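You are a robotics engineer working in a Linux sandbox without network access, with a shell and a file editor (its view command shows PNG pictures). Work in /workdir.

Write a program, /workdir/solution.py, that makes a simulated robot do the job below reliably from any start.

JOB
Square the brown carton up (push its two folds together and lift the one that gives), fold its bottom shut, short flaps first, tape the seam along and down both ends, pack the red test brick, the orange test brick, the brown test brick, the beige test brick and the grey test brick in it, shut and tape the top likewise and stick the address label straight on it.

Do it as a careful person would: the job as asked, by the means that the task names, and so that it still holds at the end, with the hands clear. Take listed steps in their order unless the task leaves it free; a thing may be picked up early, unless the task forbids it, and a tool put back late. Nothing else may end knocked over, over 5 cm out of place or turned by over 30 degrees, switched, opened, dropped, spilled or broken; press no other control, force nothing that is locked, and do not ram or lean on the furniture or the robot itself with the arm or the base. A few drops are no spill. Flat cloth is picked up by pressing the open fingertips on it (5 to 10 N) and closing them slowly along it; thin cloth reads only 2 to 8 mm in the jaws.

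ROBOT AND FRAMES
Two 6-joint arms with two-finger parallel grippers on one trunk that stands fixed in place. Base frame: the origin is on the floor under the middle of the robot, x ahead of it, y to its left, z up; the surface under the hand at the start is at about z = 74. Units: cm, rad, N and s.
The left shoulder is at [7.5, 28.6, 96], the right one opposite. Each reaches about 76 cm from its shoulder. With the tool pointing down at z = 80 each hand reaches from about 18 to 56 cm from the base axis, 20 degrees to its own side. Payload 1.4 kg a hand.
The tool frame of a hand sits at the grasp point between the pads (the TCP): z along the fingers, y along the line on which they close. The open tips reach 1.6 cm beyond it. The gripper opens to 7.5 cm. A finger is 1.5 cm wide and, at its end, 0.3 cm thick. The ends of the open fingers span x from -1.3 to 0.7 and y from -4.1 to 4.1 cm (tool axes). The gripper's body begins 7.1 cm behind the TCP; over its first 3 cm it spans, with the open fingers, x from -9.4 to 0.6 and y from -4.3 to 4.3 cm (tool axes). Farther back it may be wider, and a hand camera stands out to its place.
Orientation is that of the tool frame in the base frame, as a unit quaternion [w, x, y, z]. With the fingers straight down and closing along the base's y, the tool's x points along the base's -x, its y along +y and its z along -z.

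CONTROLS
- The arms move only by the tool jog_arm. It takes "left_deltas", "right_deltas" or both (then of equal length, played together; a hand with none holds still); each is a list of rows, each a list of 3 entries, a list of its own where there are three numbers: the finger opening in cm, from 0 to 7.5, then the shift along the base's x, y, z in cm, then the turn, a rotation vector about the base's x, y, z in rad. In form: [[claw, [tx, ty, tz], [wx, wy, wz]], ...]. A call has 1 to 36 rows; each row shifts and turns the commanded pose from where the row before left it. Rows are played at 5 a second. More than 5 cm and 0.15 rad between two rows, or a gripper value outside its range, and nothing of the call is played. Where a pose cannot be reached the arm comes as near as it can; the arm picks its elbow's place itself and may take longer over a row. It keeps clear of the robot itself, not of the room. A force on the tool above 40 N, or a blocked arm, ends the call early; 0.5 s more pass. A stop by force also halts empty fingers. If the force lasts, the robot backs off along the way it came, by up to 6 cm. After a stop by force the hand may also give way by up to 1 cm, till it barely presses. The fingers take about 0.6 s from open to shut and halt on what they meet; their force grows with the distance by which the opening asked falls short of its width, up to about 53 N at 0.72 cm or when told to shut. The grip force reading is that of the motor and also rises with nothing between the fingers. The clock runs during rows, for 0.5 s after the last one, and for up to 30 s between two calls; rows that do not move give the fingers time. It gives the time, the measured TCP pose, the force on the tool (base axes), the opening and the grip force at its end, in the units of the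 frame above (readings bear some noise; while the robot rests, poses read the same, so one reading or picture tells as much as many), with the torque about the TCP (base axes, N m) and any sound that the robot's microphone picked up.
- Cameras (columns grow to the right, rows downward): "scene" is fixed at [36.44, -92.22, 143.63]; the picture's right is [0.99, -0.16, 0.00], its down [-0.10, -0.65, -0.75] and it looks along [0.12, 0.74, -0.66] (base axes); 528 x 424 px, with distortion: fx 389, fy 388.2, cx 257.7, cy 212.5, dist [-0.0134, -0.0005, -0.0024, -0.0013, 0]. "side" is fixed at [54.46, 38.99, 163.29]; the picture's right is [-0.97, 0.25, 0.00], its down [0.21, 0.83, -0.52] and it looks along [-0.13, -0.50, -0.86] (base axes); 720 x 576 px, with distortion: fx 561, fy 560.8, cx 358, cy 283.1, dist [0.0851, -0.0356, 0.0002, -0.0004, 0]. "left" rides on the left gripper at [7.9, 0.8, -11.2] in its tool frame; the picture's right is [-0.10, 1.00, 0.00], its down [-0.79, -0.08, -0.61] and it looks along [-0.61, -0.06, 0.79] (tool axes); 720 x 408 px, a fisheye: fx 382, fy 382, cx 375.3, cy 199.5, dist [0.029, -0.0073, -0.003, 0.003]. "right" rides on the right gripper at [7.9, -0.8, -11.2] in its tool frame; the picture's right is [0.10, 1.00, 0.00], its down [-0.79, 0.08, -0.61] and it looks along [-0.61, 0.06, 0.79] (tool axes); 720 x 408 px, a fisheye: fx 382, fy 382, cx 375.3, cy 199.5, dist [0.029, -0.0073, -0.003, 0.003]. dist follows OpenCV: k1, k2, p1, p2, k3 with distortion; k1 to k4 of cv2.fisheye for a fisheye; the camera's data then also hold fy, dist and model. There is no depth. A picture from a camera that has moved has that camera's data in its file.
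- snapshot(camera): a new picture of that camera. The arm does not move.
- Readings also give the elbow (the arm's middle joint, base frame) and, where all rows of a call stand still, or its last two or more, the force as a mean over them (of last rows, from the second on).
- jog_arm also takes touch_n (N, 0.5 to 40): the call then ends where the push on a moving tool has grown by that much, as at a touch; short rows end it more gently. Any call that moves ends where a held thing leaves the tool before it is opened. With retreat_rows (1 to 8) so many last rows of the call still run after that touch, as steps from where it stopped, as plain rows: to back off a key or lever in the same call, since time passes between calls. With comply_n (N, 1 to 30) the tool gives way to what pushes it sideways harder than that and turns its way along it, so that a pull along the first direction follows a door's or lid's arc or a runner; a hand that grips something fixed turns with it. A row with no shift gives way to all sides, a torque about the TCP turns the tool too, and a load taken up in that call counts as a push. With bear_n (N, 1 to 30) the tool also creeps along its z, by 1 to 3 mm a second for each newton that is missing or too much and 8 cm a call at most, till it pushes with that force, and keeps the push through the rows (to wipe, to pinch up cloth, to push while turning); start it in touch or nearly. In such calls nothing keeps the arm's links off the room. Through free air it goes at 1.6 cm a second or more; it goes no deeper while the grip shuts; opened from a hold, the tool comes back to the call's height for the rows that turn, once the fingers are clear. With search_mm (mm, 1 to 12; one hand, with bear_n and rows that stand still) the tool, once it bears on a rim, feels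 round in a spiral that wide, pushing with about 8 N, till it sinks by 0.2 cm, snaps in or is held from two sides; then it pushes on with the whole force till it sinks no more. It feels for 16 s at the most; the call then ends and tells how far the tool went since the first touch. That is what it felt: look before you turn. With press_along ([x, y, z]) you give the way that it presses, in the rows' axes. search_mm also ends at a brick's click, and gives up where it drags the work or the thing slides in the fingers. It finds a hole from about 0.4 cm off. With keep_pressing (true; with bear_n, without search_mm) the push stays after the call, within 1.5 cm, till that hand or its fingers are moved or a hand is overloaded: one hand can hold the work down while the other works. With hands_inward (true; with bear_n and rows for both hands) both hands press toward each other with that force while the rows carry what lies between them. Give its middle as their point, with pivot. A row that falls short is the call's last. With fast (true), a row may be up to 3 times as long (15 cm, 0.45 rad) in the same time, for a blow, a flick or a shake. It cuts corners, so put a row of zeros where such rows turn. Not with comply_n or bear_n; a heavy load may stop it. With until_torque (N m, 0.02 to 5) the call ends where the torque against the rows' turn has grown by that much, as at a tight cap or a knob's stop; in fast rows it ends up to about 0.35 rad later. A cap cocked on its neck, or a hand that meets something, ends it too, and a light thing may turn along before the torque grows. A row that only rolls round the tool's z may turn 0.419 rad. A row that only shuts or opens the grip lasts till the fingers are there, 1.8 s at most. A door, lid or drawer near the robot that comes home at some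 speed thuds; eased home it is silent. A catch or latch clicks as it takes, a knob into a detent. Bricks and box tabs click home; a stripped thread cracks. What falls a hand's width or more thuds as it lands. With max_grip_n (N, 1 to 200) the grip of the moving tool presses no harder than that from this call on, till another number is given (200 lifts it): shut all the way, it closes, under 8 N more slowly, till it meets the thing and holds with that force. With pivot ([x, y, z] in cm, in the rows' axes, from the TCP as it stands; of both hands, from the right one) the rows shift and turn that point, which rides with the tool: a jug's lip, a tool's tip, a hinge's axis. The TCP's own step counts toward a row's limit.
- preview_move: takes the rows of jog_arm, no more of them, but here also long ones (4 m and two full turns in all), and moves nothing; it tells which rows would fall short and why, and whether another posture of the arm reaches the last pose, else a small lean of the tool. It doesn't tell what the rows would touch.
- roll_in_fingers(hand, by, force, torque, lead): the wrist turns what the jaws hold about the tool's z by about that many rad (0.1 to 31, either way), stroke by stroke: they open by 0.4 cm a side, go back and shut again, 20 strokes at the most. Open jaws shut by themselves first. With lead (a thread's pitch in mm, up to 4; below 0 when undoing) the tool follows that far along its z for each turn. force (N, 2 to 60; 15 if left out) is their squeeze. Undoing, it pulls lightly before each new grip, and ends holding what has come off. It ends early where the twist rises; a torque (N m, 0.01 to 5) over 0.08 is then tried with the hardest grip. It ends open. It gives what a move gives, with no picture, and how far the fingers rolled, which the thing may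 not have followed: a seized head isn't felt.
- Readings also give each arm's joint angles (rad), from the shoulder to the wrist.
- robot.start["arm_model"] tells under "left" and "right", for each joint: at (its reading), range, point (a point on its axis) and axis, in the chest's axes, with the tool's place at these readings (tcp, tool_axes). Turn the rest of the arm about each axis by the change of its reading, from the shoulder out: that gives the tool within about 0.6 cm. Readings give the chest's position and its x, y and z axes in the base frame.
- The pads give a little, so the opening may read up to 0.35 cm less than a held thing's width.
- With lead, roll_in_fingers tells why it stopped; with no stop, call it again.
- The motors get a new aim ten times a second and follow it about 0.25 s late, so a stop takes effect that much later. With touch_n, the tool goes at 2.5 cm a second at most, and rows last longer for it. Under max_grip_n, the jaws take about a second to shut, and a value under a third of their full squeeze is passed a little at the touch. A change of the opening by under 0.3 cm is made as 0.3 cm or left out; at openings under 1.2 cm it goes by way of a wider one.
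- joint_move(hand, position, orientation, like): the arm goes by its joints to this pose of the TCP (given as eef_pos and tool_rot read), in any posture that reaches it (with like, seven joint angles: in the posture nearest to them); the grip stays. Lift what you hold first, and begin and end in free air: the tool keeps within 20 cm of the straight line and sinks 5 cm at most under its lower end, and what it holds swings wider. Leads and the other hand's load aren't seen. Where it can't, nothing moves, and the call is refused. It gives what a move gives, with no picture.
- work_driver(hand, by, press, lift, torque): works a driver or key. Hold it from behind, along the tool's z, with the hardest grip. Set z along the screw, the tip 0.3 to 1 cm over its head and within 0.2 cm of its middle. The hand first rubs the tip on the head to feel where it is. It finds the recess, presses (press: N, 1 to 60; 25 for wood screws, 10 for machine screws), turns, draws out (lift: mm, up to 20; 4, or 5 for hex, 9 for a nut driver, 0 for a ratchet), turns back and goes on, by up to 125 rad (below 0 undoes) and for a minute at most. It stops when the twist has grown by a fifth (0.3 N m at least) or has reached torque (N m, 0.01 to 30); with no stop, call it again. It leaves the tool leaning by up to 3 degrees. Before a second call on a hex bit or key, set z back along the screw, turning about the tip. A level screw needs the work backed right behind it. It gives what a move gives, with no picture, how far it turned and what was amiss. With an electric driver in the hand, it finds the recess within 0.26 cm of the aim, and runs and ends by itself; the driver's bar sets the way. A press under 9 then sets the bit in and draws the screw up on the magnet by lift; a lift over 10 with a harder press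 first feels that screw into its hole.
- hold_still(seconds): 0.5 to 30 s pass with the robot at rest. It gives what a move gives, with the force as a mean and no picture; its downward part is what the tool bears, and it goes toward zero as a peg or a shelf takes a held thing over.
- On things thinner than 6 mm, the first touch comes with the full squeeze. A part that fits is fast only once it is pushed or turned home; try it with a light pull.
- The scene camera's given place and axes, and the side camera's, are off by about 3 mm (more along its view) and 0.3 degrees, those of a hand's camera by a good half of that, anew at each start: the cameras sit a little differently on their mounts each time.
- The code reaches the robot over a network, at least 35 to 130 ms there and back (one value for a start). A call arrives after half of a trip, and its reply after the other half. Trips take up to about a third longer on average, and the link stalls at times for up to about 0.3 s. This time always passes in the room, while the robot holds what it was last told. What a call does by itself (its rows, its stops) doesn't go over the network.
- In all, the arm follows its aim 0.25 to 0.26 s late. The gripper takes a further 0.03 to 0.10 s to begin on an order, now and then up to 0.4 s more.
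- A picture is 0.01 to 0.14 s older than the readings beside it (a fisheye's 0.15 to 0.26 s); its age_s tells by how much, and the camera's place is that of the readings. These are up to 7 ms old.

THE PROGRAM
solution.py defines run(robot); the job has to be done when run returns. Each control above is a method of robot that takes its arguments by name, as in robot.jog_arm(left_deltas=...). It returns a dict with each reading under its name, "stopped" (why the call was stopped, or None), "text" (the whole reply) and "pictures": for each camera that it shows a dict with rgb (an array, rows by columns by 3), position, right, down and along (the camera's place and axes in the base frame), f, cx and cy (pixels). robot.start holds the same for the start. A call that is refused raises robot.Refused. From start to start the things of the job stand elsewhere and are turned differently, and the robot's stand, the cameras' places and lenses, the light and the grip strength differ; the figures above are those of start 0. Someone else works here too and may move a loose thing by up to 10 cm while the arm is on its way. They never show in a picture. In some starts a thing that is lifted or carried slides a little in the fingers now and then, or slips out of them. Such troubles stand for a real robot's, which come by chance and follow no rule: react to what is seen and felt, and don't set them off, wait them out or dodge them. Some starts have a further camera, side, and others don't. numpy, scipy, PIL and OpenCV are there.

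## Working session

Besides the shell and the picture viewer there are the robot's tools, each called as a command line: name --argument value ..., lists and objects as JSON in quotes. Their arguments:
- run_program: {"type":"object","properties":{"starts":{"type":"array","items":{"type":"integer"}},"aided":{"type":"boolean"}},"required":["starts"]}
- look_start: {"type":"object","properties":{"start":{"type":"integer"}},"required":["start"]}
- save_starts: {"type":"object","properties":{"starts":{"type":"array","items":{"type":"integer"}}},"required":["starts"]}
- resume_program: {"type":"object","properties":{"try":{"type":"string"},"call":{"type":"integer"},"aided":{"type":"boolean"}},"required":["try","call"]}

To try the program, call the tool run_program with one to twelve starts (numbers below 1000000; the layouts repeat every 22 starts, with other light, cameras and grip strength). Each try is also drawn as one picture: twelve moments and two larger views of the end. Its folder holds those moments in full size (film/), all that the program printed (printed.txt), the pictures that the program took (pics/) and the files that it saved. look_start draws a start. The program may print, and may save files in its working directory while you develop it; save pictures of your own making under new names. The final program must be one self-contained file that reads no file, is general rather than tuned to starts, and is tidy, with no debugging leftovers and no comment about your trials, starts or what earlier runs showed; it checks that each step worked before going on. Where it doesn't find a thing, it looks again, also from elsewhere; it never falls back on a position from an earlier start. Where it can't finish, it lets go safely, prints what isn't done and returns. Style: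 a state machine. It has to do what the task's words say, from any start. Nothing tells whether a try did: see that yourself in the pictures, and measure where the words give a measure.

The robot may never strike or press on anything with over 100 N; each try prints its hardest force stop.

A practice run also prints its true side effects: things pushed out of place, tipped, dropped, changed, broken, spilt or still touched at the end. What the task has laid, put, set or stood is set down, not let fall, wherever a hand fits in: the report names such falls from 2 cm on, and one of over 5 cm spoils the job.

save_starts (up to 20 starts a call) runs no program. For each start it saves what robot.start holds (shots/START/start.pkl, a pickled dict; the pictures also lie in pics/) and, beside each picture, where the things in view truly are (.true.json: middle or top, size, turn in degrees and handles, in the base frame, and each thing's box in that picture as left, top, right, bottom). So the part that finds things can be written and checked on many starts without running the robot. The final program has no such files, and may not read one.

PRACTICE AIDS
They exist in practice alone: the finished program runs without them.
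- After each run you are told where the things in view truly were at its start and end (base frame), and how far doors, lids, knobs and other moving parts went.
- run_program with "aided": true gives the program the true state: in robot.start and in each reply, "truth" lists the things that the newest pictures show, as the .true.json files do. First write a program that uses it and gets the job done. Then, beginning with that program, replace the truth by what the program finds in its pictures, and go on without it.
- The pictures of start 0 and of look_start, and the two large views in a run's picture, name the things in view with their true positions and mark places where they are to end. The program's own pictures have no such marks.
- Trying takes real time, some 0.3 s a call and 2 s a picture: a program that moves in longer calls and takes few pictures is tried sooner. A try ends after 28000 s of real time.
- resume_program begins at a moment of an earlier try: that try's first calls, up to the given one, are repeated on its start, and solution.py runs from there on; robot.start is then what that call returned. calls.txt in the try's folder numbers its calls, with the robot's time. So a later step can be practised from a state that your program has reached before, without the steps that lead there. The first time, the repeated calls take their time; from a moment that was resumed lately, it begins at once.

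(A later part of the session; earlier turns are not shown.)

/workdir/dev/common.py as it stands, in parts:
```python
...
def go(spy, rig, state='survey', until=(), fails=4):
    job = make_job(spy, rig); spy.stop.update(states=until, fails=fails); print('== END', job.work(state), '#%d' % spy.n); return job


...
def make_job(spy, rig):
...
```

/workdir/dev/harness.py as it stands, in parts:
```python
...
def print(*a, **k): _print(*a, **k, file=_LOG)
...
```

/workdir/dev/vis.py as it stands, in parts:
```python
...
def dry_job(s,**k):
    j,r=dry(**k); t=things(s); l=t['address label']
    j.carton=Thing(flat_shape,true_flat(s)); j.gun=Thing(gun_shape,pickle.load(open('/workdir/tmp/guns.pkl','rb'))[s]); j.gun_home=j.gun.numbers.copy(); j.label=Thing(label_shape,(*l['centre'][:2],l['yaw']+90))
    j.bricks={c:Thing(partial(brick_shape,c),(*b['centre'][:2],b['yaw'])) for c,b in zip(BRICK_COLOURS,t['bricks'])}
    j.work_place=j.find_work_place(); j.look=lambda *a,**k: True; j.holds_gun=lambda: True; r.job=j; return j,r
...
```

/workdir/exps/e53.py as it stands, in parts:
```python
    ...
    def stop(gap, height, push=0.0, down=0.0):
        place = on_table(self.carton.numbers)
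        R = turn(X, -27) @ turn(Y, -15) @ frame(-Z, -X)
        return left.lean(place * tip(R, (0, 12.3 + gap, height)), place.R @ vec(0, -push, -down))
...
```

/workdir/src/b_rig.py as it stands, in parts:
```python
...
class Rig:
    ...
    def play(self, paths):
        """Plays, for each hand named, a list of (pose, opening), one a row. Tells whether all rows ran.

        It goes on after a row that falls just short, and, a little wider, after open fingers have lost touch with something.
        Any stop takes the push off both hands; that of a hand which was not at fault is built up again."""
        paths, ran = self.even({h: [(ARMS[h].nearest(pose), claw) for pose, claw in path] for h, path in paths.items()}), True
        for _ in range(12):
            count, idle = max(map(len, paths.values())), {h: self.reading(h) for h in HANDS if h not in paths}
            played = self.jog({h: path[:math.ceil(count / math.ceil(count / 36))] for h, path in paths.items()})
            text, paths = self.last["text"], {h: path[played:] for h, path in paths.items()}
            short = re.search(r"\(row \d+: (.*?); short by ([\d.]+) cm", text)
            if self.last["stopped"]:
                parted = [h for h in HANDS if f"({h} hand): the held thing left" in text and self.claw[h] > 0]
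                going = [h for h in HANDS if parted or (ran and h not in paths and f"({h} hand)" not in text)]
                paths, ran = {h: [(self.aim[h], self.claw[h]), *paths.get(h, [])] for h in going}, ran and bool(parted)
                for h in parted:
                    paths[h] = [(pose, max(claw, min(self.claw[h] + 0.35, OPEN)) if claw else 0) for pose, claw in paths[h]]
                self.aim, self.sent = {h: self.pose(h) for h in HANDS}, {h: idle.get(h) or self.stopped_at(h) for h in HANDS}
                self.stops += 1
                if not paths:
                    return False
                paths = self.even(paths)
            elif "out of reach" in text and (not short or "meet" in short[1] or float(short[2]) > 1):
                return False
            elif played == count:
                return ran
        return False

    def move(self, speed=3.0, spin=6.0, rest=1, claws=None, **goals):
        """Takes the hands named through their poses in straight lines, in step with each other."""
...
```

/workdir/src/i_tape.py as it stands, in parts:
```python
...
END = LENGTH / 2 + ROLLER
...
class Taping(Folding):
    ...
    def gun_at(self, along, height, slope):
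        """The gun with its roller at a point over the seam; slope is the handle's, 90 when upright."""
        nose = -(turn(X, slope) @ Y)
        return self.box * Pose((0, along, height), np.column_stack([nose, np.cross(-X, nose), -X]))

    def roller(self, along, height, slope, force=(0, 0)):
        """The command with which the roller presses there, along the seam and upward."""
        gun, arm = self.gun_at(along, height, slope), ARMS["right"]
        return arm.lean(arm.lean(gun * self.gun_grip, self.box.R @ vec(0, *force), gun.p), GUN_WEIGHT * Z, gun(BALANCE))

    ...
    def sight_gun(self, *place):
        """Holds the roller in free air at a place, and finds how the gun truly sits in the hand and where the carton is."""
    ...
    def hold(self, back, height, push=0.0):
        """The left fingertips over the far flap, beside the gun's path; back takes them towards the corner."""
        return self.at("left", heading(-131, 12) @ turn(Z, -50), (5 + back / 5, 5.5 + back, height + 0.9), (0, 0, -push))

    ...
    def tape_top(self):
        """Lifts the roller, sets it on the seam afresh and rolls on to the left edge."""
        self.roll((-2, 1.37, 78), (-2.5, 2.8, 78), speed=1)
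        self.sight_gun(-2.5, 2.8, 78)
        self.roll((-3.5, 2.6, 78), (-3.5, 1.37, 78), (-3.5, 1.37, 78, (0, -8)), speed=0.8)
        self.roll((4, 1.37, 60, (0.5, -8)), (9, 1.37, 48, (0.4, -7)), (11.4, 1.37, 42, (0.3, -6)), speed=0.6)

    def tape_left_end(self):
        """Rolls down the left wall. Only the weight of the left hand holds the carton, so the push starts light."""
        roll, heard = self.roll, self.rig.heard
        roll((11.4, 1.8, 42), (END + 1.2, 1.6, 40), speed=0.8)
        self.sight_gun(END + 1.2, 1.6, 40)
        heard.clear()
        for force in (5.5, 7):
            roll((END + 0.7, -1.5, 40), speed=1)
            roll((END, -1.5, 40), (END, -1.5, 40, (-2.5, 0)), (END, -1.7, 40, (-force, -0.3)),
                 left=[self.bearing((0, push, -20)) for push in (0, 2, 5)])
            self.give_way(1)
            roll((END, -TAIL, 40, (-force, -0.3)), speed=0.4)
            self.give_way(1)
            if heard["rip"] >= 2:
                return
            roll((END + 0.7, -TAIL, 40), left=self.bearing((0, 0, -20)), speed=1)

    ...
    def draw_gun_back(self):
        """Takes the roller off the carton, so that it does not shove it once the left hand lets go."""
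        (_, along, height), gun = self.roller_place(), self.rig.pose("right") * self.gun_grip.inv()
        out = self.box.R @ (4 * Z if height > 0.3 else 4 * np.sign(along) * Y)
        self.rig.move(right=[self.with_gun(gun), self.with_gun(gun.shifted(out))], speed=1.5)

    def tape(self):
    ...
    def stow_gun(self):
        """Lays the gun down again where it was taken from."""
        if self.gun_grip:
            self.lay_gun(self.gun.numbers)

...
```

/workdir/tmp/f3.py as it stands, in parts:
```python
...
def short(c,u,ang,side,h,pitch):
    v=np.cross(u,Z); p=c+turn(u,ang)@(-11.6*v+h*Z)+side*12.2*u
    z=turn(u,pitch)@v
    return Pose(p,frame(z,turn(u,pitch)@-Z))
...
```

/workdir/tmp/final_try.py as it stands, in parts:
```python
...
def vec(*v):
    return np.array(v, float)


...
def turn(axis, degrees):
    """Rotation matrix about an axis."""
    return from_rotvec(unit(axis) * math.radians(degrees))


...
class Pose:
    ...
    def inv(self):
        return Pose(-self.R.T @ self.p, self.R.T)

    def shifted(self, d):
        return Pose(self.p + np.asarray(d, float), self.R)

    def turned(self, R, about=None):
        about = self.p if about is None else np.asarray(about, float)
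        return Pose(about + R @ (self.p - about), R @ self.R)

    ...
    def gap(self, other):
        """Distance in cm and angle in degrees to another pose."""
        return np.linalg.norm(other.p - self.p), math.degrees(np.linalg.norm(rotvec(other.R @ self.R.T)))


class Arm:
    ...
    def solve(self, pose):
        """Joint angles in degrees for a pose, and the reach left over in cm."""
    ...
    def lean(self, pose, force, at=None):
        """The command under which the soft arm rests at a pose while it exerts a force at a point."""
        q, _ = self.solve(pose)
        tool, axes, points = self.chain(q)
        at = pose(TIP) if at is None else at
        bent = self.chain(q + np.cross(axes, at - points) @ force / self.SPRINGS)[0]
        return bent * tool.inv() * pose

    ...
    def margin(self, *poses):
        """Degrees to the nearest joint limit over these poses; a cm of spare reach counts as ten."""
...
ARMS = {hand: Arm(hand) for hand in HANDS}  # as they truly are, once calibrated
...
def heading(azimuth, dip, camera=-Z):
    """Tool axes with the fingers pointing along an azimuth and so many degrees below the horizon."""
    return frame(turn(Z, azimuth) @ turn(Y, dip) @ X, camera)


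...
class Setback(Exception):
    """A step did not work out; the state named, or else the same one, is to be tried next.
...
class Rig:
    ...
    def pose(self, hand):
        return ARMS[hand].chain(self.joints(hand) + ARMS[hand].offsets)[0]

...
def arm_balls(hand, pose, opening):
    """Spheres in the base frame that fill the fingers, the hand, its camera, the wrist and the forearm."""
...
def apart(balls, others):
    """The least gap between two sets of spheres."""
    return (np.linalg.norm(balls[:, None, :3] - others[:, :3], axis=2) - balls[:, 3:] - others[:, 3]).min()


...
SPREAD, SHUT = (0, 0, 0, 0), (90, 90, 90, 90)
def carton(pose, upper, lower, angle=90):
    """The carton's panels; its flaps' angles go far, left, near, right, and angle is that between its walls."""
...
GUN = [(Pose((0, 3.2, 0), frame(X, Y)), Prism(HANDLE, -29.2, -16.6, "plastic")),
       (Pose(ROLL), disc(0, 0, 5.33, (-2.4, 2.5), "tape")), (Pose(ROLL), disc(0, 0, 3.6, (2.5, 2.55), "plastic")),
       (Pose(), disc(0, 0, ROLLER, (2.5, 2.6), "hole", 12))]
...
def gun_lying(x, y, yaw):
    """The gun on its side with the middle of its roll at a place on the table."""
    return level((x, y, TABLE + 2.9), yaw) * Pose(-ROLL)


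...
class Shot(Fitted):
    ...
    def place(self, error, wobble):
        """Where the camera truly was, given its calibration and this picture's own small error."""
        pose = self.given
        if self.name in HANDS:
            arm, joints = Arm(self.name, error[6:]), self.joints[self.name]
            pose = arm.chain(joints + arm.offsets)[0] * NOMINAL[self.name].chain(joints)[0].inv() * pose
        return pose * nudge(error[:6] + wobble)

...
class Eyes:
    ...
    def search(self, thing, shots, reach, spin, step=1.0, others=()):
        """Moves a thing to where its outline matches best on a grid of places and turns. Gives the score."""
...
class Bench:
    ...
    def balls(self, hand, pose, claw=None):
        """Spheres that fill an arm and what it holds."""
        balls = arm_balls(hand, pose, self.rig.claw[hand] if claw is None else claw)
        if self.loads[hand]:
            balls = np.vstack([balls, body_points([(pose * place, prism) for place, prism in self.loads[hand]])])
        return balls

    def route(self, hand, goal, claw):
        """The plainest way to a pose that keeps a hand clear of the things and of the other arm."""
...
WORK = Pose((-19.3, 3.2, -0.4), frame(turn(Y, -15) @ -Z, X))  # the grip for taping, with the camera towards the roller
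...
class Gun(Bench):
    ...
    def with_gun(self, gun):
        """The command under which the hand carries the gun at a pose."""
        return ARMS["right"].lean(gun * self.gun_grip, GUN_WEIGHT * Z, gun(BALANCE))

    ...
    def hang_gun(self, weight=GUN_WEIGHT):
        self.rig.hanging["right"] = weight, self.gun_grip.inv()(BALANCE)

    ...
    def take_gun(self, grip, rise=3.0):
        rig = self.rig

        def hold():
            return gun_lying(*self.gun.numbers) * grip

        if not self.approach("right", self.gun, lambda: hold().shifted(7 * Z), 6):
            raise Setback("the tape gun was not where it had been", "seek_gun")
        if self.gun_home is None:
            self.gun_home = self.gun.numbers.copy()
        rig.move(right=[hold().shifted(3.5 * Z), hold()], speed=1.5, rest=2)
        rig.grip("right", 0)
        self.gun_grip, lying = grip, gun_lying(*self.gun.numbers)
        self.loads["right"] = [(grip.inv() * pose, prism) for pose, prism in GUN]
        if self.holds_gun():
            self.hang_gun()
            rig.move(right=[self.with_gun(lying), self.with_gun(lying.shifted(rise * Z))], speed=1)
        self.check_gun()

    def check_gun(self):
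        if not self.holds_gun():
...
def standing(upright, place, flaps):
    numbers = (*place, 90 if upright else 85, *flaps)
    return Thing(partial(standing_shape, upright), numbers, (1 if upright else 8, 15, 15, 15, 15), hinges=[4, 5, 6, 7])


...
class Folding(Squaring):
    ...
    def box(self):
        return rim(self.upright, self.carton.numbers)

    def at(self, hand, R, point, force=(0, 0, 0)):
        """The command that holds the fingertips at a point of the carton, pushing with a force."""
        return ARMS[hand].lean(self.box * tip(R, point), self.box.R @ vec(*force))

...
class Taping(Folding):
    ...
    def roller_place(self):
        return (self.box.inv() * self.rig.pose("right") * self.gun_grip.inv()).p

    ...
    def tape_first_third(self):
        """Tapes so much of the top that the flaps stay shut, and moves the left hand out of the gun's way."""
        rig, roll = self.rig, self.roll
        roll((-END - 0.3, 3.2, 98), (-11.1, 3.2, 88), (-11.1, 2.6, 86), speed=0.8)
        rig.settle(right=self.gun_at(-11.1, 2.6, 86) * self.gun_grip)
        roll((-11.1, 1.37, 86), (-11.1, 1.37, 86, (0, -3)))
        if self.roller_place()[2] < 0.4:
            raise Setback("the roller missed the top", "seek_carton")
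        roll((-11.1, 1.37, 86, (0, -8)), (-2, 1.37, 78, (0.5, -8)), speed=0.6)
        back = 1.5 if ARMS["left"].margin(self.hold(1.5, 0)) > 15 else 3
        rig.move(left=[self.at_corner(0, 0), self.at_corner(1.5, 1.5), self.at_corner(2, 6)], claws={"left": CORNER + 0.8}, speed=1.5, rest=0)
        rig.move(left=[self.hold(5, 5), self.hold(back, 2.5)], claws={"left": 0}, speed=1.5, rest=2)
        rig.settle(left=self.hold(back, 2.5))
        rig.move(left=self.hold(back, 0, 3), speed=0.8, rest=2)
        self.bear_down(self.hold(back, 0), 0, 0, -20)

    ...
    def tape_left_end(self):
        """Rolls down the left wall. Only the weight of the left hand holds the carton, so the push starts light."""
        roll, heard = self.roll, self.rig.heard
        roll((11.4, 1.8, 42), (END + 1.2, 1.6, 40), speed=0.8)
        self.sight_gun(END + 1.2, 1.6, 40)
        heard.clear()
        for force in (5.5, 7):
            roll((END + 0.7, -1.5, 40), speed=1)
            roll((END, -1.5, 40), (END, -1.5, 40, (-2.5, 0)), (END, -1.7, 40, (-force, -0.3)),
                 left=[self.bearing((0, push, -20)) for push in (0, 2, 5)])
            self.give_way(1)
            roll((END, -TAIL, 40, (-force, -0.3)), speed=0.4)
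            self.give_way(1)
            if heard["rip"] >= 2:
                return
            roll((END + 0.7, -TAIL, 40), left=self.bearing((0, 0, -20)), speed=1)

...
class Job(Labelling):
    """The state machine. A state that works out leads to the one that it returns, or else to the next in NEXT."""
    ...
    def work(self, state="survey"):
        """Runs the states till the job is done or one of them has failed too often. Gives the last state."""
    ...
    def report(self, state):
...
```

```bash
cd /workdir; cp -r src tmp/src_R7; python3 - <<'E'
def sub(f,a,b):
    s=open(f).read(); assert s.count(a)==1,(f,a,s.count(a)); open(f,'w').write(s.replace(a,b))
b='src/b_rig.py'
sub(b,'''re.search(r"\\(row \\d+: (.*?); short by ([\\d.]+) cm", text)''','''re.search(r"\\(row \\d+: .*?; short by ([\\d.]+) cm", text)''')
sub(b,'''(not short or "meet" in short[1] or float(short[2]) > 1)''','''(not short or float(short[1]) > 1)''')
t='src/i_tape.py'
sub(t,"(9, 1.37, 48, (0.4, -7)), (11.4, 1.37, 42, (0.3, -6))","(9, 1.37, 51, (0.4, -7)), (11.4, 1.37, 47, (0.3, -6))")
sub(t,'''        """Rolls down the left wall. Only the weight of the left hand holds the carton, so the push starts light."""
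        roll, heard = self.roll, self.rig.heard
        roll((11.4, 1.8, 42), (END + 1.2, 1.6, 40), speed=0.8)
        self.sight_gun(END + 1.2, 1.6, 40)
''','''        """Passes the edge with the handle raised clear of the left forearm, and rolls down the left wall. Only the weight of
        the left hand holds the carton, so the push starts light."""
        roll, heard, slope = self.roll, self.rig.heard, 47 + 2 * min(self.tries, 3)
        roll((11.4, 1.8, slope), (END + 1.2, 1.6, slope), speed=0.8)
        self.sight_gun(END + 1.2, 1.6, slope)
''')
sub(t,'''        """Takes the roller off the carton, so that it does not shove it once the left hand lets go."""
''','''        """Takes the gun away while the left hand still holds the carton, which the uncut tape would else pull over."""
''')
sub(t,'''        self.rig.move(right=[self.with_gun(gun), self.with_gun(gun.shifted(out))], speed=1.5)
''','''        self.hang_gun()
        self.rig.move(right=[self.with_gun(gun), self.with_gun(gun.shifted(out).turned(turn(self.box.R[:, 0], 10 * (along > 8))))], speed=1.5)
        with suppress(Setback):
            self.stow_gun()
''')
E
grep -n "def draw_gun_back" -A9 src/i_tape.py; sed -n 1,200p dev/common.py | grep -n "def make_job" -A48; cat tmp/full.py; cat > tmp/t104.py <<'E'
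exec(open('/workdir/dev/vis.py').read())
j,r=dry_job(16); j.gun_grip=WORK; j.loads['right']=[(WORK.inv()*p,q) for p,q in GUN]
for up in (False,True):
  for wp in ((43.5,-26,33),(43.5,-25,29),(41.5,-38,25)):
    j.upright=up; j.carton=standing(up,wp,SHUT); L=arm_balls('left',j.hold(1.5,0),0); out=[]
    for st in ((9,1.37,51,(.4,-7)),(11.4,1.37,47,(.3,-6)),(11.4,1.8,47),(END+1.2,1.6,47),(END+.95,0,43.5),(END+.7,-1.5,40),(END+1.2,1.6,53)):
        R=j.roller(*st); out.append('m%.0f a%.1f g%.1f'%(ARMS['right'].margin(R),apart(arm_balls('right',R,0),L),apart(j.balls('right',j.gun_at(*st[:3])*WORK,0)[106:],L)))
    print(up,wp,' | '.join(out))
    g=j.gun_at(END+1.2,1.6,47); g2=g.shifted(4*Z).turned(turn(j.box.R[:,0],10)); print('   back', g2.gap(j.gun_at(END+1.2,5.6,57)), apart(arm_balls('right',j.with_gun(g2),0),L))
    j.rig.aim['right']=j.with_gun(g2); j.rig.aim['left']=ARMS['left'].lean(j.hold(1.5,0),vec(0,0,-12)); j.note=lambda *a,**k: print('   ',a)
    try: print('   ',len(j.route('right',j.with_gun(gun_lying(43,-60,30).shifted(3*Z)),0)))
    except Setback as e: print(e)
E
python3 tmp/t104.py
```

```text
152:    def draw_gun_back(self):
153-        """Takes the gun away while the left hand still holds the carton, which the uncut tape would else pull over."""
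154-        (_, along, height), gun = self.roller_place(), self.rig.pose("right") * self.gun_grip.inv()
155-        out = self.box.R @ (4 * Z if height > 0.3 else 4 * np.sign(along) * Y)
156-        self.hang_gun()
157-        self.rig.move(right=[self.with_gun(gun), self.with_gun(gun.shifted(out).turned(turn(self.box.R[:, 0], 10 * (along > 8))))], speed=1.5)
158-        with suppress(Setback):
159-            self.stow_gun()
160-
161-    def tape(self):
39:def make_job(spy, rig):
40-    spy.verbose = False
41-    if not hasattr(rig, 'heard'): rig.heard = Counter()
42-    job = Job.__new__(Job); job.robot, job.rig = spy, rig; job.eyes = eyes = Eyes.__new__(Eyes); eyes.robot, eyes.rig = spy, rig
43-    if 'job' in spy.extra:
44-        job.__dict__.update(packed={}, holding=False, seams=0); job.__dict__.update(thaw(spy.extra['job'])); job.__dict__.setdefault('work_place', job.label and job.find_work_place()); eyes.fixed, eyes.errors, eyes.tints = spy.extra['eyes']
45-        for h in HANDS: ARMS[h].calibrate(spy.extra['arms'][h])
46-    else:
47-        Job.__init__(job, spy); job.rig = job.eyes.rig = rig; eyes = job.eyes; eyes.fixed = ['scene']; eyes.errors.pop('side', None); spy.extra['arms'] = {h: np.zeros(9) for h in HANDS}
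48-    cal = rig.calibrate
49-    def calibrate(h, e): spy.extra['arms'][h] = np.array(e); cal(h, e); print('   cal', h, np.round(e, 1))
50-    rig.calibrate = calibrate
51-    def snap(): spy.extra['job'] = freeze({k: v for k, v in job.__dict__.items() if k not in ('robot', 'rig', 'eyes', 'note', 'look')}); spy.extra['eyes'] = (eyes.fixed, eyes.errors, eyes.tints)
52-    spy.snap = snap
53-    job_stop = spy.stop = {'states': (), 'fails': 4}
54-    def note(tag, cams=(), quiet=False, plain=False, state=None, roller=False):
55-        if state: return state in spy.stop['states'] or sum(job.failures.values()) - spy.fails0 >= spy.stop['fails']
56-        if plain: return print(tag, 'from #%d' % spy.n, 'real %.0f cpu %.0f' % (_time.time() - _T0, _time.process_time()))
57-        if roller: return true_roller(spy, job, tag, cams)
58-        if not quiet: report(spy, '#%d %s' % (spy.n, tag), cams)
59-    job.note = note; spy.fails0 = sum(job.failures.values())
60-    develop = eyes.develop
61-    def dev(name, pic):
62-        shot = develop(name, pic); shot.n = spy.n; return shot
63-    eyes.develop = dev
64-    refind = eyes.refind
65-    def ref(thing, shots, *a, **k):
66-        b = thing.numbers.copy(); ok = refind(thing, shots, *a, **k)
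67-        print('   look', [(s.n, s.name) for s in shots], getattr(thing.shape, 'args', None) or thing.shape.__name__, ok, '%d/%d' % (thing.matched, thing.seen), thing.numbers.round(1), 'moved', (thing.numbers - b).round(1)[:3]); return ok
68-    eyes.refind = ref
69-    return job
70-
71-
72-def steps(spy, job, *names):
73-    for n in names:
74-        for job.tries in range(3):
75-            print('== %s from #%d t%.0f' % (n, spy.n, job.rig.last['time']))
76-            try:
77-                getattr(job, n)(); break
78-            except Setback as e:
79-                print('   SETBACK', e, e.state)
80-                if e.state or job.tries == 2: return False
81-    print('== done #%d' % spy.n); return True
82-
83-
84-def show(spy, name):
85-    for t in T(spy, name): print('   ', {k: v for k, v in t.items() if k not in ('box',)})
86-
87-
def experiment(spy, rig):
    job = make_job(spy, rig); spy.stop.update(states=(), fails=6)
    state = job.work(); print('== END', state, '#%d' % spy.n)
    if state == 'done': job.leave()
    job.report(state)
False (43.5, -26, 33) m41 a12.7 g6.9 | m41 a10.9 g6.9 | m44 a12.2 g7.0 | m40 a10.2 g7.1 | m38 a9.3 g6.8 | m35 a8.9 g6.6 | m47 a11.7 g7.1
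   back (np.float64(0.0), 5.236134517824231e-15) 14.74080572888824
    ('travel right 4.0 via 1',)
    2
False (43.5, -25, 29) m45 a11.8 g6.9 | m45 a9.6 g6.9 | m43 a11.0 g7.0 | m37 a8.8 g6.4 | m35 a7.8 g5.1 | m32 a7.3 g4.7 | m42 a10.3 g7.1
   back (np.float64(0.0), 1.6300678821539023e-15) 13.57314688277825
    ('travel right 4.0 via 1',)
    2
False (41.5, -38, 25) m36 a12.5 g6.9 | m34 a11.9 g6.9 | m37 a14.0 g7.0 | m38 a12.8 g7.1 | m32 a11.5 g6.8 | m27 a10.2 g6.6 | m41 a13.9 g7.1
   back (np.float64(0.0), 2.290976357396172e-15) 17.609500993950146
    ('travel right 3.4 via 1',)
    2
True (43.5, -26, 33) m23 a12.7 g6.9 | m25 a10.6 g6.9 | m27 a11.1 g7.0 | m30 a9.2 g7.1 | m27 a8.8 g6.8 | m24 a8.9 g6.6 | m31 a10.3 g7.1
   back (np.float64(0.0), 5.236134517824231e-15) 12.799803420958302
    ('travel right 3.4 via 1',)
    2
True (43.5, -25, 29) m28 a11.5 g6.9 | m30 a9.4 g6.9 | m32 a9.8 g7.0 | m36 a7.8 g5.5 | m34 a7.4 g5.3 | m32 a7.5 g5.8 | m36 a9.0 g7.0
   back (np.float64(0.0), 1.6300678821539023e-15) 11.633206289842242
    ('travel right 3.4 via 1',)
    2
True (41.5, -38, 25) m16 a12.6 g6.9 | m15 a11.7 g6.9 | m18 a13.5 g7.0 | m20 a12.2 g7.1 | m15 a10.5 g6.8 | m11 a9.3 g6.6 | m22 a13.5 g7.1
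   back (np.float64(0.0), 2.290976357396172e-15) 17.147625407876234
    ('travel right 3.4 via 1',)
    2
```

```bash
cd /workdir; cat > tmp/t105.py <<'E'
exec(open('/workdir/dev/vis.py').read())
j,r=dry_job(16); j.gun_grip=WORK
for up in (False,True):
  for wp in ((43.5,-25,29),(43.5,-26,33),(42.3,-33,28),(41.5,-38,25)):
    j.upright=up; j.carton=standing(up,wp,SHUT)
    for hd,dip,back in ((-131,12,1.5),(-135,12,1.5),(-131,12,2.5),(-135,12,2.5)):
        H=j.at("left", heading(hd, dip) @ turn(Z, -50), (5 + back / 5, 5.5 + back, 0.9)); L=arm_balls('left',H,0)
        print(up,wp,hd,dip,back,'m%.0f'%ARMS['left'].margin(H),'sp%.1f'%ARMS['left'].solve(H)[1],' '.join('%.1f'%apart(arm_balls('right',j.roller(*st),0),L) for st in ((END+1.2,1.6,40),(END+1.2,1.6,47),(END+.7,-1.5,40),(END+.7,-1.5,43),(END,-1.5,43),(END,-1.7,43,(-5.5,-.3)))))
E
python3 tmp/t105.py; grep -n "^GUN" -A8 src/c_shapes.py; grep -h -E "roll \[13.6 +-5.8 +5[08]" runs/08[0-3]*/log.txt | cut -c1-130 | awk '{print $5}' | sort | uniq -c
```

```text
False (43.5, -25, 29) -131 12 1.5 m22 sp4.7 7.4 8.8 7.3 7.7 8.1 9.8
False (43.5, -25, 29) -135 12 1.5 m19 sp3.0 7.6 8.9 7.4 7.8 8.1 9.8
False (43.5, -25, 29) -131 12 2.5 m22 sp5.4 7.8 9.2 7.9 8.2 8.5 10.1
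False (43.5, -25, 29) -135 12 2.5 m18 sp3.7 7.9 9.3 7.9 8.2 8.6 10.2
False (43.5, -26, 33) -131 12 1.5 m27 sp6.2 8.9 10.2 8.9 9.2 9.4 11.5
False (43.5, -26, 33) -135 12 1.5 m23 sp4.8 9.0 10.3 9.0 9.3 9.6 11.6
False (43.5, -26, 33) -131 12 2.5 m27 sp7.0 9.3 10.6 9.2 9.5 9.8 11.9
False (43.5, -26, 33) -135 12 2.5 m23 sp5.5 9.4 10.6 9.4 9.7 10.0 12.1
False (42.3, -33, 28) -131 12 1.5 m8 sp0.8 10.1 11.8 9.3 9.8 10.0 11.9
False (42.3, -33, 28) -135 12 1.5 m-6 sp-0.6 11.1 12.7 9.9 10.4 10.6 12.3
False (42.3, -33, 28) -131 12 2.5 m17 sp1.7 10.3 11.9 9.5 10.0 10.3 12.3
False (42.3, -33, 28) -135 12 2.5 m2 sp0.2 10.9 12.6 10.0 10.5 10.7 12.6
False (41.5, -38, 25) -131 12 1.5 m-31 sp-3.1 11.5 12.8 10.2 10.8 10.9 11.7
False (41.5, -38, 25) -135 12 1.5 m-46 sp-4.6 11.6 12.9 10.3 10.9 11.0 11.9
False (41.5, -38, 25) -131 12 2.5 m-23 sp-2.3 11.8 13.1 10.5 11.1 11.2 12.1
False (41.5, -38, 25) -135 12 2.5 m-37 sp-3.7 11.9 13.2 10.7 11.2 11.3 12.3
True (43.5, -25, 29) -131 12 1.5 m22 sp5.3 7.0 7.8 7.5 7.6 7.9 10.2
True (43.5, -25, 29) -135 12 1.5 m19 sp3.7 7.2 8.0 7.3 7.8 8.0 9.9
True (43.5, -25, 29) -131 12 2.5 m22 sp6.1 7.4 8.3 8.1 8.2 8.3 10.7
True (43.5, -25, 29) -135 12 2.5 m18 sp4.4 7.4 8.4 7.7 8.3 8.5 10.4
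True (43.5, -26, 33) -131 12 1.5 m27 sp6.8 8.4 9.2 8.9 8.9 9.1 11.4
True (43.5, -26, 33) -135 12 1.5 m23 sp5.4 8.7 9.4 9.1 9.2 9.4 11.6
True (43.5, -26, 33) -131 12 2.5 m27 sp7.6 8.8 9.6 9.2 9.3 9.4 11.8
True (43.5, -26, 33) -135 12 2.5 m23 sp6.2 9.0 9.8 9.6 9.6 9.8 12.1
True (42.3, -33, 28) -131 12 1.5 m14 sp1.4 8.9 10.4 8.8 9.1 9.3 11.5
True (42.3, -33, 28) -135 12 1.5 m-0 sp-0.0 9.8 11.5 9.1 9.6 9.9 11.9
True (42.3, -33, 28) -131 12 2.5 m22 sp2.2 9.3 10.7 9.1 9.4 9.7 12.0
True (42.3, -33, 28) -135 12 2.5 m8 sp0.8 9.5 11.0 9.4 9.8 10.0 12.2
True (41.5, -38, 25) -131 12 1.5 m-27 sp-2.7 10.3 12.2 9.3 9.9 10.3 11.4
True (41.5, -38, 25) -135 12 1.5 m-40 sp-4.0 10.4 12.2 9.4 10.1 10.3 11.6
True (41.5, -38, 25) -131 12 2.5 m-18 sp-1.8 10.7 12.5 9.7 10.3 10.6 11.9
True (41.5, -38, 25) -135 12 2.5 m-32 sp-3.2 10.7 12.5 9.8 10.4 10.7 12.0
119:GUN = [(Pose((0, 3.2, 0), frame(X, Y)), Prism(HANDLE, -29.2, -16.6, "plastic")),
120-       (Pose(ROLL), disc(0, 0, 5.33, (-2.4, 2.5), "tape")), (Pose(ROLL), disc(0, 0, 3.6, (2.5, 2.55), "plastic")),
121-       (Pose(), disc(0, 0, ROLLER, (2.5, 2.6), "hole", 12))]
122-
123-LABEL = slab((-5.7, 5.7), (-3.8, 3.8), (-0.02, 0.02), "white")
124-LABEL_HEIGHT, FEEDER = 7.5, vec(11.8, 12, 7.5)
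125-
126-
127-def gun_lying(x, y, yaw):
     12 50.
      1 58.
```

```bash
cd /workdir; python3 - <<'E'
def sub(f,a,b):
    s=open(f).read(); assert s.count(a)==1,(f,a,s.count(a)); open(f,'w').write(s.replace(a,b))
t='src/i_tape.py'
sub(t,'back = 1.5 if ARMS["left"].margin(self.hold(1.5, 0)) > 15 else 3','back = 2.4 if ARMS["left"].margin(self.hold(2.4, 0)) > 18 else 3')
sub(t,'''            roll((END + 0.7, -1.5, 40), speed=1)
            roll((END, -1.5, 40), (END, -1.5, 40, (-2.5, 0)),''','''            roll((END + 0.5, -1.5, 43), speed=1)
            roll((END, -1.5, 43), (END, -1.5, 42, (-2.5, 0)),''')
sub(t,'''        (_, along, height), gun = self.roller_place(), self.rig.pose("right") * self.gun_grip.inv()
        out = self.box.R @ (4 * Z if height > 0.3 else 4 * np.sign(along) * Y)
        self.hang_gun()
        self.rig.move(right=[self.with_gun(gun), self.with_gun(gun.shifted(out).turned(turn(self.box.R[:, 0], 10 * (along > 8))))], speed=1.5)
''','''        (_, along, height), gun = self.roller_place(), self.rig.pose("right") * self.gun_grip.inv()
        out = self.box.R @ (4 * Z if height > 0.3 else 4 * np.sign(along) * Y)
        clear = gun.shifted(out).turned(turn(self.box.R[:, 0], 12 if along > 8 else 0))
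        self.hang_gun()
        self.rig.move(right=[self.with_gun(gun), self.with_gun(clear)], speed=1.5)
''')
E
python3 -c "
exec(open('/workdir/dev/vis.py').read())
for s in (11,16,13,6): print(s, dry_job(s)[0].carton.numbers.round(1))"
dev/final tmp/final_try.py; dev/lint tmp/final_try.py | tail -2
dev/x <<'E'
def experiment(spy, rig):
    job = make_job(spy, rig); spy.stop.update(states=('clear_gun',), fails=4)
    state = job.work()
    force = min(math.dist(job.carton.numbers[:2], p) for p in ((45.1, -23.4), (51.4, -15.5), (52.3, -22.7))) > 2
    print('force', force)
    spy.stop.update(states=('tape',) if force else ('stow_gun',), fails=4)
    state = job.work(state)
    if force and state == 'tape':
        sight = Job.sight_gun
        def broken(self, *place):
            if place[0] > END: raise Setback('forced', 'seek_carton')
            return sight(self, *place)
        Job.sight_gun = broken
        spy.stop.update(states=('shut_flaps',), fails=5)
        state = job.work(state); report(spy, 'after abort', ['scene'])
    elif state == 'stow_gun' and job.rig.last['time'] < 640:
        spy.stop.update(states=('lay_over', 'shut_flaps'), fails=4); state = job.work(state)
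    print('== END', state, '#%d' % spy.n)
E
```

```text
11 [ 47.4 -17.1  10. ]
16 [ 45.1 -23.4  13. ]
13 [ 51.4 -15.5  -2. ]
6 [ 52.3 -22.7  -2. ]
built tmp/final_try.py 2480 lines
unused in fit {'values'}
long lines []
built e84
```

run_program --starts '[368,319,321,314]' --aided true

```text
start 368: the program ran to its end; ended at 561 s after 259 calls; force stops 0; side effects: none; picture: runs/088_start368/film.png
truly, at the start (base frame, cm): brown carton middle [45.1, -23.4, 74.2], turned -77.0 degrees; test brick middle [37.1, 27.7, 75.6], turned -15.0 degrees; brown carton inside top [40.7, -24.4, 82.8], turned -77.0 degrees; test brick middle [40.3, 5.7, 75.6], turned -17.0 degrees; test brick middle [28.6, -3.7, 75.6], turned 31.0 degrees; test brick middle [34.7, 14.3, 75.6], turned -9.0 degrees; test brick middle [47.9, 17.0, 75.6], turned -171.0 degrees; address label middle [54.4, 1.0, 81.5], turned -111.0 degrees; brown carton left bottom flap middle [35.5, -22.0, 74.9], turned to 0.0 degrees (shut 90.0, open 0.0); brown carton front bottom flap middle [36.0, -25.5, 74.2], turned to 0.0 degrees (shut 90.0, open 0.0); brown carton left wall middle [44.3, -19.9, 74.9], turned to 2.0 degrees (shut 90.0, open 0.0); brown carton left top flap middle [53.0, -17.9, 74.9], turned to 0.0 degrees (shut 90.0, open 0.0); brown carton front top flap middle [54.2, -21.2, 74.2], turned to 0.0 degrees (shut 90.0, open 0.0); label feeder middle [56.8, 0.0, 77.7], turned -111.0 degrees; brown carton back bottom flap middle [39.9, -42.1, 75.2], turned to 0.0 degrees (shut 90.0, open 0.0); brown carton back wall middle [49.0, -39.9, 75.2], turned to 178.0 degrees (shut 90.0, open 0.0)
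truly, at the end (base frame, cm): brown carton middle [34.6, -31.7, 87.6], turned -56.0 degrees; test brick middle [37.1, 27.7, 75.6], turned -15.0 degrees; brown carton inside top [41.8, -26.8, 92.1], turned -56.0 degrees; test brick middle [40.3, 5.7, 75.6], turned -17.0 degrees; test brick middle [28.6, -3.7, 75.6], turned 31.0 degrees; test brick middle [34.7, 14.3, 75.6], turned -9.0 degrees; test brick middle [47.9, 17.0, 75.6], turned -171.0 degrees; address label middle [54.4, 1.0, 81.5], turned -111.0 degrees; brown carton front bottom flap middle [38.2, -29.2, 92.7], turned to 90.2 degrees (shut 90.0, open 0.0); brown carton right bottom flap middle [46.5, -33.5, 92.3], turned to 90.0 degrees (shut 90.0, open 0.0); brown carton left wall middle [35.2, -17.0, 87.6], turned to 87.8 degrees (shut 90.0, open 0.0); brown carton left bottom flap middle [37.4, -20.6, 92.1], turned to 93.0 degrees (shut 90.0, open 0.0); brown carton right wall middle [48.8, -37.2, 87.6], turned to 87.8 degrees (shut 90.0, open 0.0); brown carton front top flap middle [34.7, -31.6, 78.3], turned to 1.5 degrees (shut 90.0, open 0.0); red tape gun middle [40.4, -62.8, 76.9], turned 29.0 degrees; brown carton back bottom flap middle [45.8, -24.9, 92.7], turned to 90.3 degrees (shut 90.0, open 0.0)
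truly, parts that move: brown carton left bottom flap turns from 90 (shut) to 0 (open) degrees: 0 at the start, 0 to 153.8 on the way, 93 at the end; brown carton front bottom flap turns from 90 (shut) to 0 (open) degrees: 0 at the start, -5.4 to 90.4 on the way, 90.2 at the end; brown carton left wall turns from 90 (shut) to 0 (open) degrees: 2 at the start, 2 to 106.3 on the way, 87.8 at the end; brown carton left top flap turns from 90 (shut) to 0 (open) degrees: 0 at the start, 0 to 0.1 on the way, 0.1 at the end; brown carton front top flap turns from 90 (shut) to 0 (open) degrees: 0 at the start, -0.7 to 2.2 on the way, 1.5 at the end; brown carton back bottom flap turns from 90 (shut) to 0 (open) degrees: 0 at the start, -18.7 to 90.3 on the way, 90.3 at the end; brown carton back wall turns from 90 (shut) to 0 (open) degrees: 178 at the start, 45 to 178 on the way, 92.2 at the end; brown carton right bottom flap turns from 90 (shut) to 0 (open) degrees: -0 at the start, -1.3 to 148.1 on the way, 90 at the end

start 319: the program ran to its end; ended at 509 s after 218 calls; force stops 0; side effects: none; picture: runs/088_start319/film.png
truly, at the start (base frame, cm): brown carton middle [47.4, -17.1, 74.2], turned -80.0 degrees; test brick middle [46.4, 7.7, 75.6], turned 102.0 degrees; brown carton inside top [43.0, -17.9, 82.8], turned -80.0 degrees; test brick middle [45.8, 18.8, 75.6], turned 178.0 degrees; test brick middle [55.9, 9.1, 75.6], turned 150.0 degrees; test brick middle [49.6, 29.9, 75.6], turned 28.0 degrees; test brick middle [68.9, 20.2, 75.6], turned 49.0 degrees; address label middle [70.9, 5.6, 81.5], turned -115.0 degrees; brown carton left bottom flap middle [37.9, -15.2, 74.9], turned to 0.0 degrees (shut 90.0, open 0.0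); brown carton front bottom flap middle [38.1, -18.7, 74.2], turned to 0.0 degrees (shut 90.0, open 0.0); brown carton left wall middle [46.8, -13.7, 74.9], turned to 2.0 degrees (shut 90.0, open 0.0); brown carton left top flap middle [55.7, -12.2, 74.9], turned to 0.0 degrees (shut 90.0, open 0.0); brown carton front top flap middle [56.6, -15.6, 74.2], turned to 0.0 degrees (shut 90.0, open 0.0); brown carton back bottom flap middle [41.0, -35.4, 75.2], turned to 0.0 degrees (shut 90.0, open 0.0); brown carton back wall middle [50.2, -33.9, 75.2], turned to 178.0 degrees (shut 90.0, open 0.0); brown carton right bottom flap middle [41.9, -38.8, 74.5], turned to -0.0 degrees (shut 90.0, open 0.0)
truly, at the end (base frame, cm): brown carton middle [37.1, -31.1, 87.6], turned -60.0 degrees; test brick middle [46.4, 7.7, 75.6], turned 102.0 degrees; brown carton inside top [44.5, -26.7, 92.1], turned -60.0 degrees; test brick middle [45.8, 18.8, 75.6], turned 178.0 degrees; test brick middle [55.9, 9.1, 75.6], turned 150.0 degrees; test brick middle [49.6, 29.9, 75.6], turned 28.0 degrees; test brick middle [68.9, 20.2, 75.6], turned 49.0 degrees; address label middle [70.9, 5.6, 81.5], turned -115.0 degrees; brown carton left wall middle [38.5, -16.4, 87.6], turned to 88.5 degrees (shut 90.0, open 0.0); brown carton left bottom flap middle [40.6, -20.1, 92.2], turned to 91.6 degrees (shut 90.0, open 0.0); brown carton front bottom flap middle [40.8, -28.9, 92.7], turned to 90.2 degrees (shut 90.0, open 0.0); brown carton right bottom flap middle [48.7, -33.6, 92.3], turned to 90.0 degrees (shut 90.0, open 0.0); brown carton right wall middle [50.8, -37.4, 87.6], turned to 88.5 degrees (shut 90.0, open 0.0); red tape gun middle [40.7, -63.8, 76.9], turned 32.0 degrees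; brown carton back bottom flap middle [48.5, -24.9, 92.7], turned to 90.3 degrees (shut 90.0, open 0.0); brown carton left top flap middle [38.5, -16.5, 78.7], turned to 1.2 degrees (shut 90.0, open 0.0)
truly, parts that move: brown carton left bottom flap turns from 90 (shut) to 0 (open) degrees: 0 at the start, 0 to 151.4 on the way, 91.6 at the end; brown carton front bottom flap turns from 90 (shut) to 0 (open) degrees: 0 at the start, -3.9 to 90.4 on the way, 90.2 at the end; brown carton left wall turns from 90 (shut) to 0 (open) degrees: 2 at the start, 2 to 100 on the way, 88.5 at the end; brown carton left top flap turns from 90 (shut) to 0 (open) degrees: 0 at the start, 0 to 4.6 on the way, 1.2 at the end; brown carton front top flap turns from 90 (shut) to 0 (open) degrees: 0 at the start, 0 to 3.5 on the way, 2.9 at the end; brown carton back bottom flap turns from 90 (shut) to 0 (open) degrees: 0 at the start, -8 to 90.3 on the way, 90.3 at the end; brown carton back wall turns from 90 (shut) to 0 (open) degrees: 178 at the start, 45 to 178 on the way, 91.5 at the end; brown carton right bottom flap turns from 90 (shut) to 0 (open) degrees: -0 at the start, -1.6 to 143.6 on the way, 90 at the end

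start 321: the program ran to its end; ended at 547 s after 241 calls; force stops 0; side effects: none; picture: runs/088_start321/film.png
truly, at the start (base frame, cm): test brick middle [42.6, 3.3, 75.6], turned -75.0 degrees; brown carton inside top [47.0, -15.3, 82.8], turned -92.0 degrees; test brick middle [45.7, 13.2, 75.6], turned -11.0 degrees; test brick middle [55.3, 1.1, 75.6], turned -2.0 degrees; test brick middle [51.2, 32.2, 75.6], turned 78.0 degrees; test brick middle [67.0, 24.5, 75.6], turned 167.0 degrees; address label middle [68.4, 4.5, 81.5], turned -100.0 degrees; brown carton left bottom flap middle [42.6, -11.6, 74.9], turned to 0.0 degrees (shut 90.0, open 0.0); brown carton front bottom flap middle [42.0, -15.1, 74.2], turned to 0.0 degrees (shut 90.0, open 0.0); brown carton left wall middle [51.5, -12.0, 74.9], turned to 2.0 degrees (shut 90.0, open 0.0); brown carton back bottom flap middle [41.4, -32.1, 75.2], turned to 0.0 degrees (shut 90.0, open 0.0); brown carton right bottom flap middle [41.7, -35.6, 74.5], turned to -0.0 degrees (shut 90.0, open 0.0); brown carton back wall middle [50.8, -32.5, 75.2], turned to 178.0 degrees (shut 90.0, open 0.0); brown carton left top flap middle [60.5, -12.3, 74.9], turned to 0.0 degrees (shut 90.0, open 0.0)
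truly, at the end (base frame, cm): brown carton middle [36.0, -31.9, 87.6], turned -59.0 degrees; test brick middle [42.6, 3.3, 75.6], turned -75.0 degrees; brown carton inside top [43.4, -27.4, 92.1], turned -59.0 degrees; test brick middle [45.7, 13.2, 75.6], turned -11.0 degrees; test brick middle [55.3, 1.1, 75.6], turned -2.0 degrees; test brick middle [51.2, 32.2, 75.6], turned 78.0 degrees; test brick middle [67.0, 24.5, 75.6], turned 167.0 degrees; address label middle [68.4, 4.5, 81.5], turned -100.0 degrees; brown carton front bottom flap middle [39.7, -29.6, 92.7], turned to 90.3 degrees (shut 90.0, open 0.0); brown carton left wall middle [37.3, -17.2, 87.6], turned to 87.7 degrees (shut 90.0, open 0.0); brown carton right bottom flap middle [47.8, -34.3, 92.3], turned to 90.8 degrees (shut 90.0, open 0.0); brown carton left bottom flap middle [39.4, -21.0, 92.1], turned to 92.4 degrees (shut 90.0, open 0.0); brown carton right wall middle [50.0, -38.1, 87.6], turned to 87.7 degrees (shut 90.0, open 0.0); brown carton front top flap middle [36.1, -31.8, 78.3], turned to 1.1 degrees (shut 90.0, open 0.0); brown carton back bottom flap middle [47.5, -25.7, 92.7], turned to 90.3 degrees (shut 90.0, open 0.0); red tape gun middle [37.2, -68.9, 76.9], turned 19.0 degrees
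truly, parts that move: brown carton left bottom flap turns from 90 (shut) to 0 (open) degrees: 0 at the start, 0 to 153 on the way, 92.4 at the end; brown carton front bottom flap turns from 90 (shut) to 0 (open) degrees: 0 at the start, -4.3 to 90.4 on the way, 90.3 at the end; brown carton left wall turns from 90 (shut) to 0 (open) degrees: 2 at the start, 2 to 98.8 on the way, 87.7 at the end; brown carton back bottom flap turns from 90 (shut) to 0 (open) degrees: 0 at the start, -8.1 to 90.3 on the way, 90.3 at the end; brown carton right bottom flap turns from 90 (shut) to 0 (open) degrees: -0 at the start, -3.1 to 150.2 on the way, 90.8 at the end; brown carton back wall turns from 90 (shut) to 0 (open) degrees: 178 at the start, 45 to 178 on the way, 92.3 at the end; brown carton left top flap turns from 90 (shut) to 0 (open) degrees: 0 at the start, 0 to 3.4 on the way, 1.2 at the end; brown carton right wall turns from 90 (shut) to 0 (open) degrees: 2 at the start, 2 to 135 on the way, 87.7 at the end

start 314: the program ran to its end; ended at 661 s after 288 calls; force stops 0; side effects: none; picture: runs/088_start314/film.png
truly, at the start (base frame, cm): brown carton middle [52.3, -22.7, 74.2], turned -92.0 degrees; test brick middle [41.3, -2.2, 75.6], turned -140.0 degrees; brown carton inside top [47.9, -22.5, 82.8], turned -92.0 degrees; test brick middle [41.0, 9.8, 75.6], turned -5.0 degrees; test brick middle [53.4, -2.2, 75.6], turned -77.0 degrees; test brick middle [43.0, 22.2, 75.6], turned 148.0 degrees; test brick middle [60.3, 18.6, 75.6], turned 35.0 degrees; address label middle [68.9, -0.4, 81.5], turned -51.0 degrees; brown carton left bottom flap middle [43.5, -18.9, 74.9], turned to 0.0 degrees (shut 90.0, open 0.0);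 brown carton front bottom flap middle [43.0, -22.4, 74.2], turned to 0.0 degrees (shut 90.0, open 0.0); brown carton left wall middle [52.4, -19.2, 74.9], turned to 2.0 degrees (shut 90.0, open 0.0); brown carton back bottom flap middle [42.4, -39.4, 75.2], turned to 0.0 degrees (shut 90.0, open 0.0); brown carton left top flap middle [61.4, -19.4, 74.9], turned to 0.0 degrees (shut 90.0, open 0.0); brown carton front top flap middle [61.7, -22.9, 74.2], turned to 0.0 degrees (shut 90.0, open 0.0); brown carton right bottom flap middle [42.7, -42.9, 74.5], turned to -0.0 degrees (shut 90.0, open 0.0); brown carton back wall middle [51.8, -39.6, 75.2], turned to 178.0 degrees (shut 90.0, open 0.0)
truly, at the end (base frame, cm): brown carton middle [36.6, -31.4, 87.6], turned -58.0 degrees; test brick middle [41.3, -2.2, 75.6], turned -140.0 degrees; brown carton inside top [43.9, -26.8, 92.1], turned -58.0 degrees; test brick middle [41.0, 9.8, 75.6], turned -5.0 degrees; test brick middle [53.4, -2.2, 75.6], turned -77.0 degrees; test brick middle [43.0, 22.2, 75.6], turned 148.0 degrees; test brick middle [60.3, 18.6, 75.6], turned 35.0 degrees; address label middle [68.9, -0.4, 81.5], turned -51.0 degrees; brown carton left bottom flap middle [39.8, -20.5, 92.3], turned to 90.0 degrees (shut 90.0, open 0.0); brown carton left wall middle [37.7, -16.8, 87.6], turned to 87.8 degrees (shut 90.0, open 0.0); red tape gun middle [41.2, -62.4, 76.9], turned 34.0 degrees; brown carton front bottom flap middle [40.2, -29.1, 92.7], turned to 90.3 degrees (shut 90.0, open 0.0); brown carton back bottom flap middle [48.0, -25.1, 92.7], turned to 90.3 degrees (shut 90.0, open 0.0); brown carton left top flap middle [37.7, -16.8, 78.7], turned to 0.5 degrees (shut 90.0, open 0.0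); brown carton back wall middle [51.6, -22.8, 87.6], turned to 92.2 degrees (shut 90.0, open 0.0); brown carton right bottom flap middle [48.4, -33.7, 92.1], turned to 93.1 degrees (shut 90.0, open 0.0)
truly, parts that move: brown carton left bottom flap turns from 90 (shut) to 0 (open) degrees: 0 at the start, 0 to 147.9 on the way, 90 at the end; brown carton front bottom flap turns from 90 (shut) to 0 (open) degrees: 0 at the start, -4 to 90.3 on the way, 90.3 at the end; brown carton left wall turns from 90 (shut) to 0 (open) degrees: 2 at the start, 2 to 100.1 on the way, 87.8 at the end; brown carton back bottom flap turns from 90 (shut) to 0 (open) degrees: 0 at the start, -17.3 to 90.4 on the way, 90.3 at the end; brown carton left top flap turns from 90 (shut) to 0 (open) degrees: 0 at the start, 0 to 0.6 on the way, 0.5 at the end; brown carton front top flap turns from 90 (shut) to 0 (open) degrees: 0 at the start, -6.6 to 3.3 on the way, 1.7 at the end; brown carton right bottom flap turns from 90 (shut) to 0 (open) degrees: -0 at the start, -0.4 to 153.8 on the way, 93.1 at the end; brown carton back wall turns from 90 (shut) to 0 (open) degrees: 178 at the start, 45 to 178 on the way, 92.2 at the end
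```

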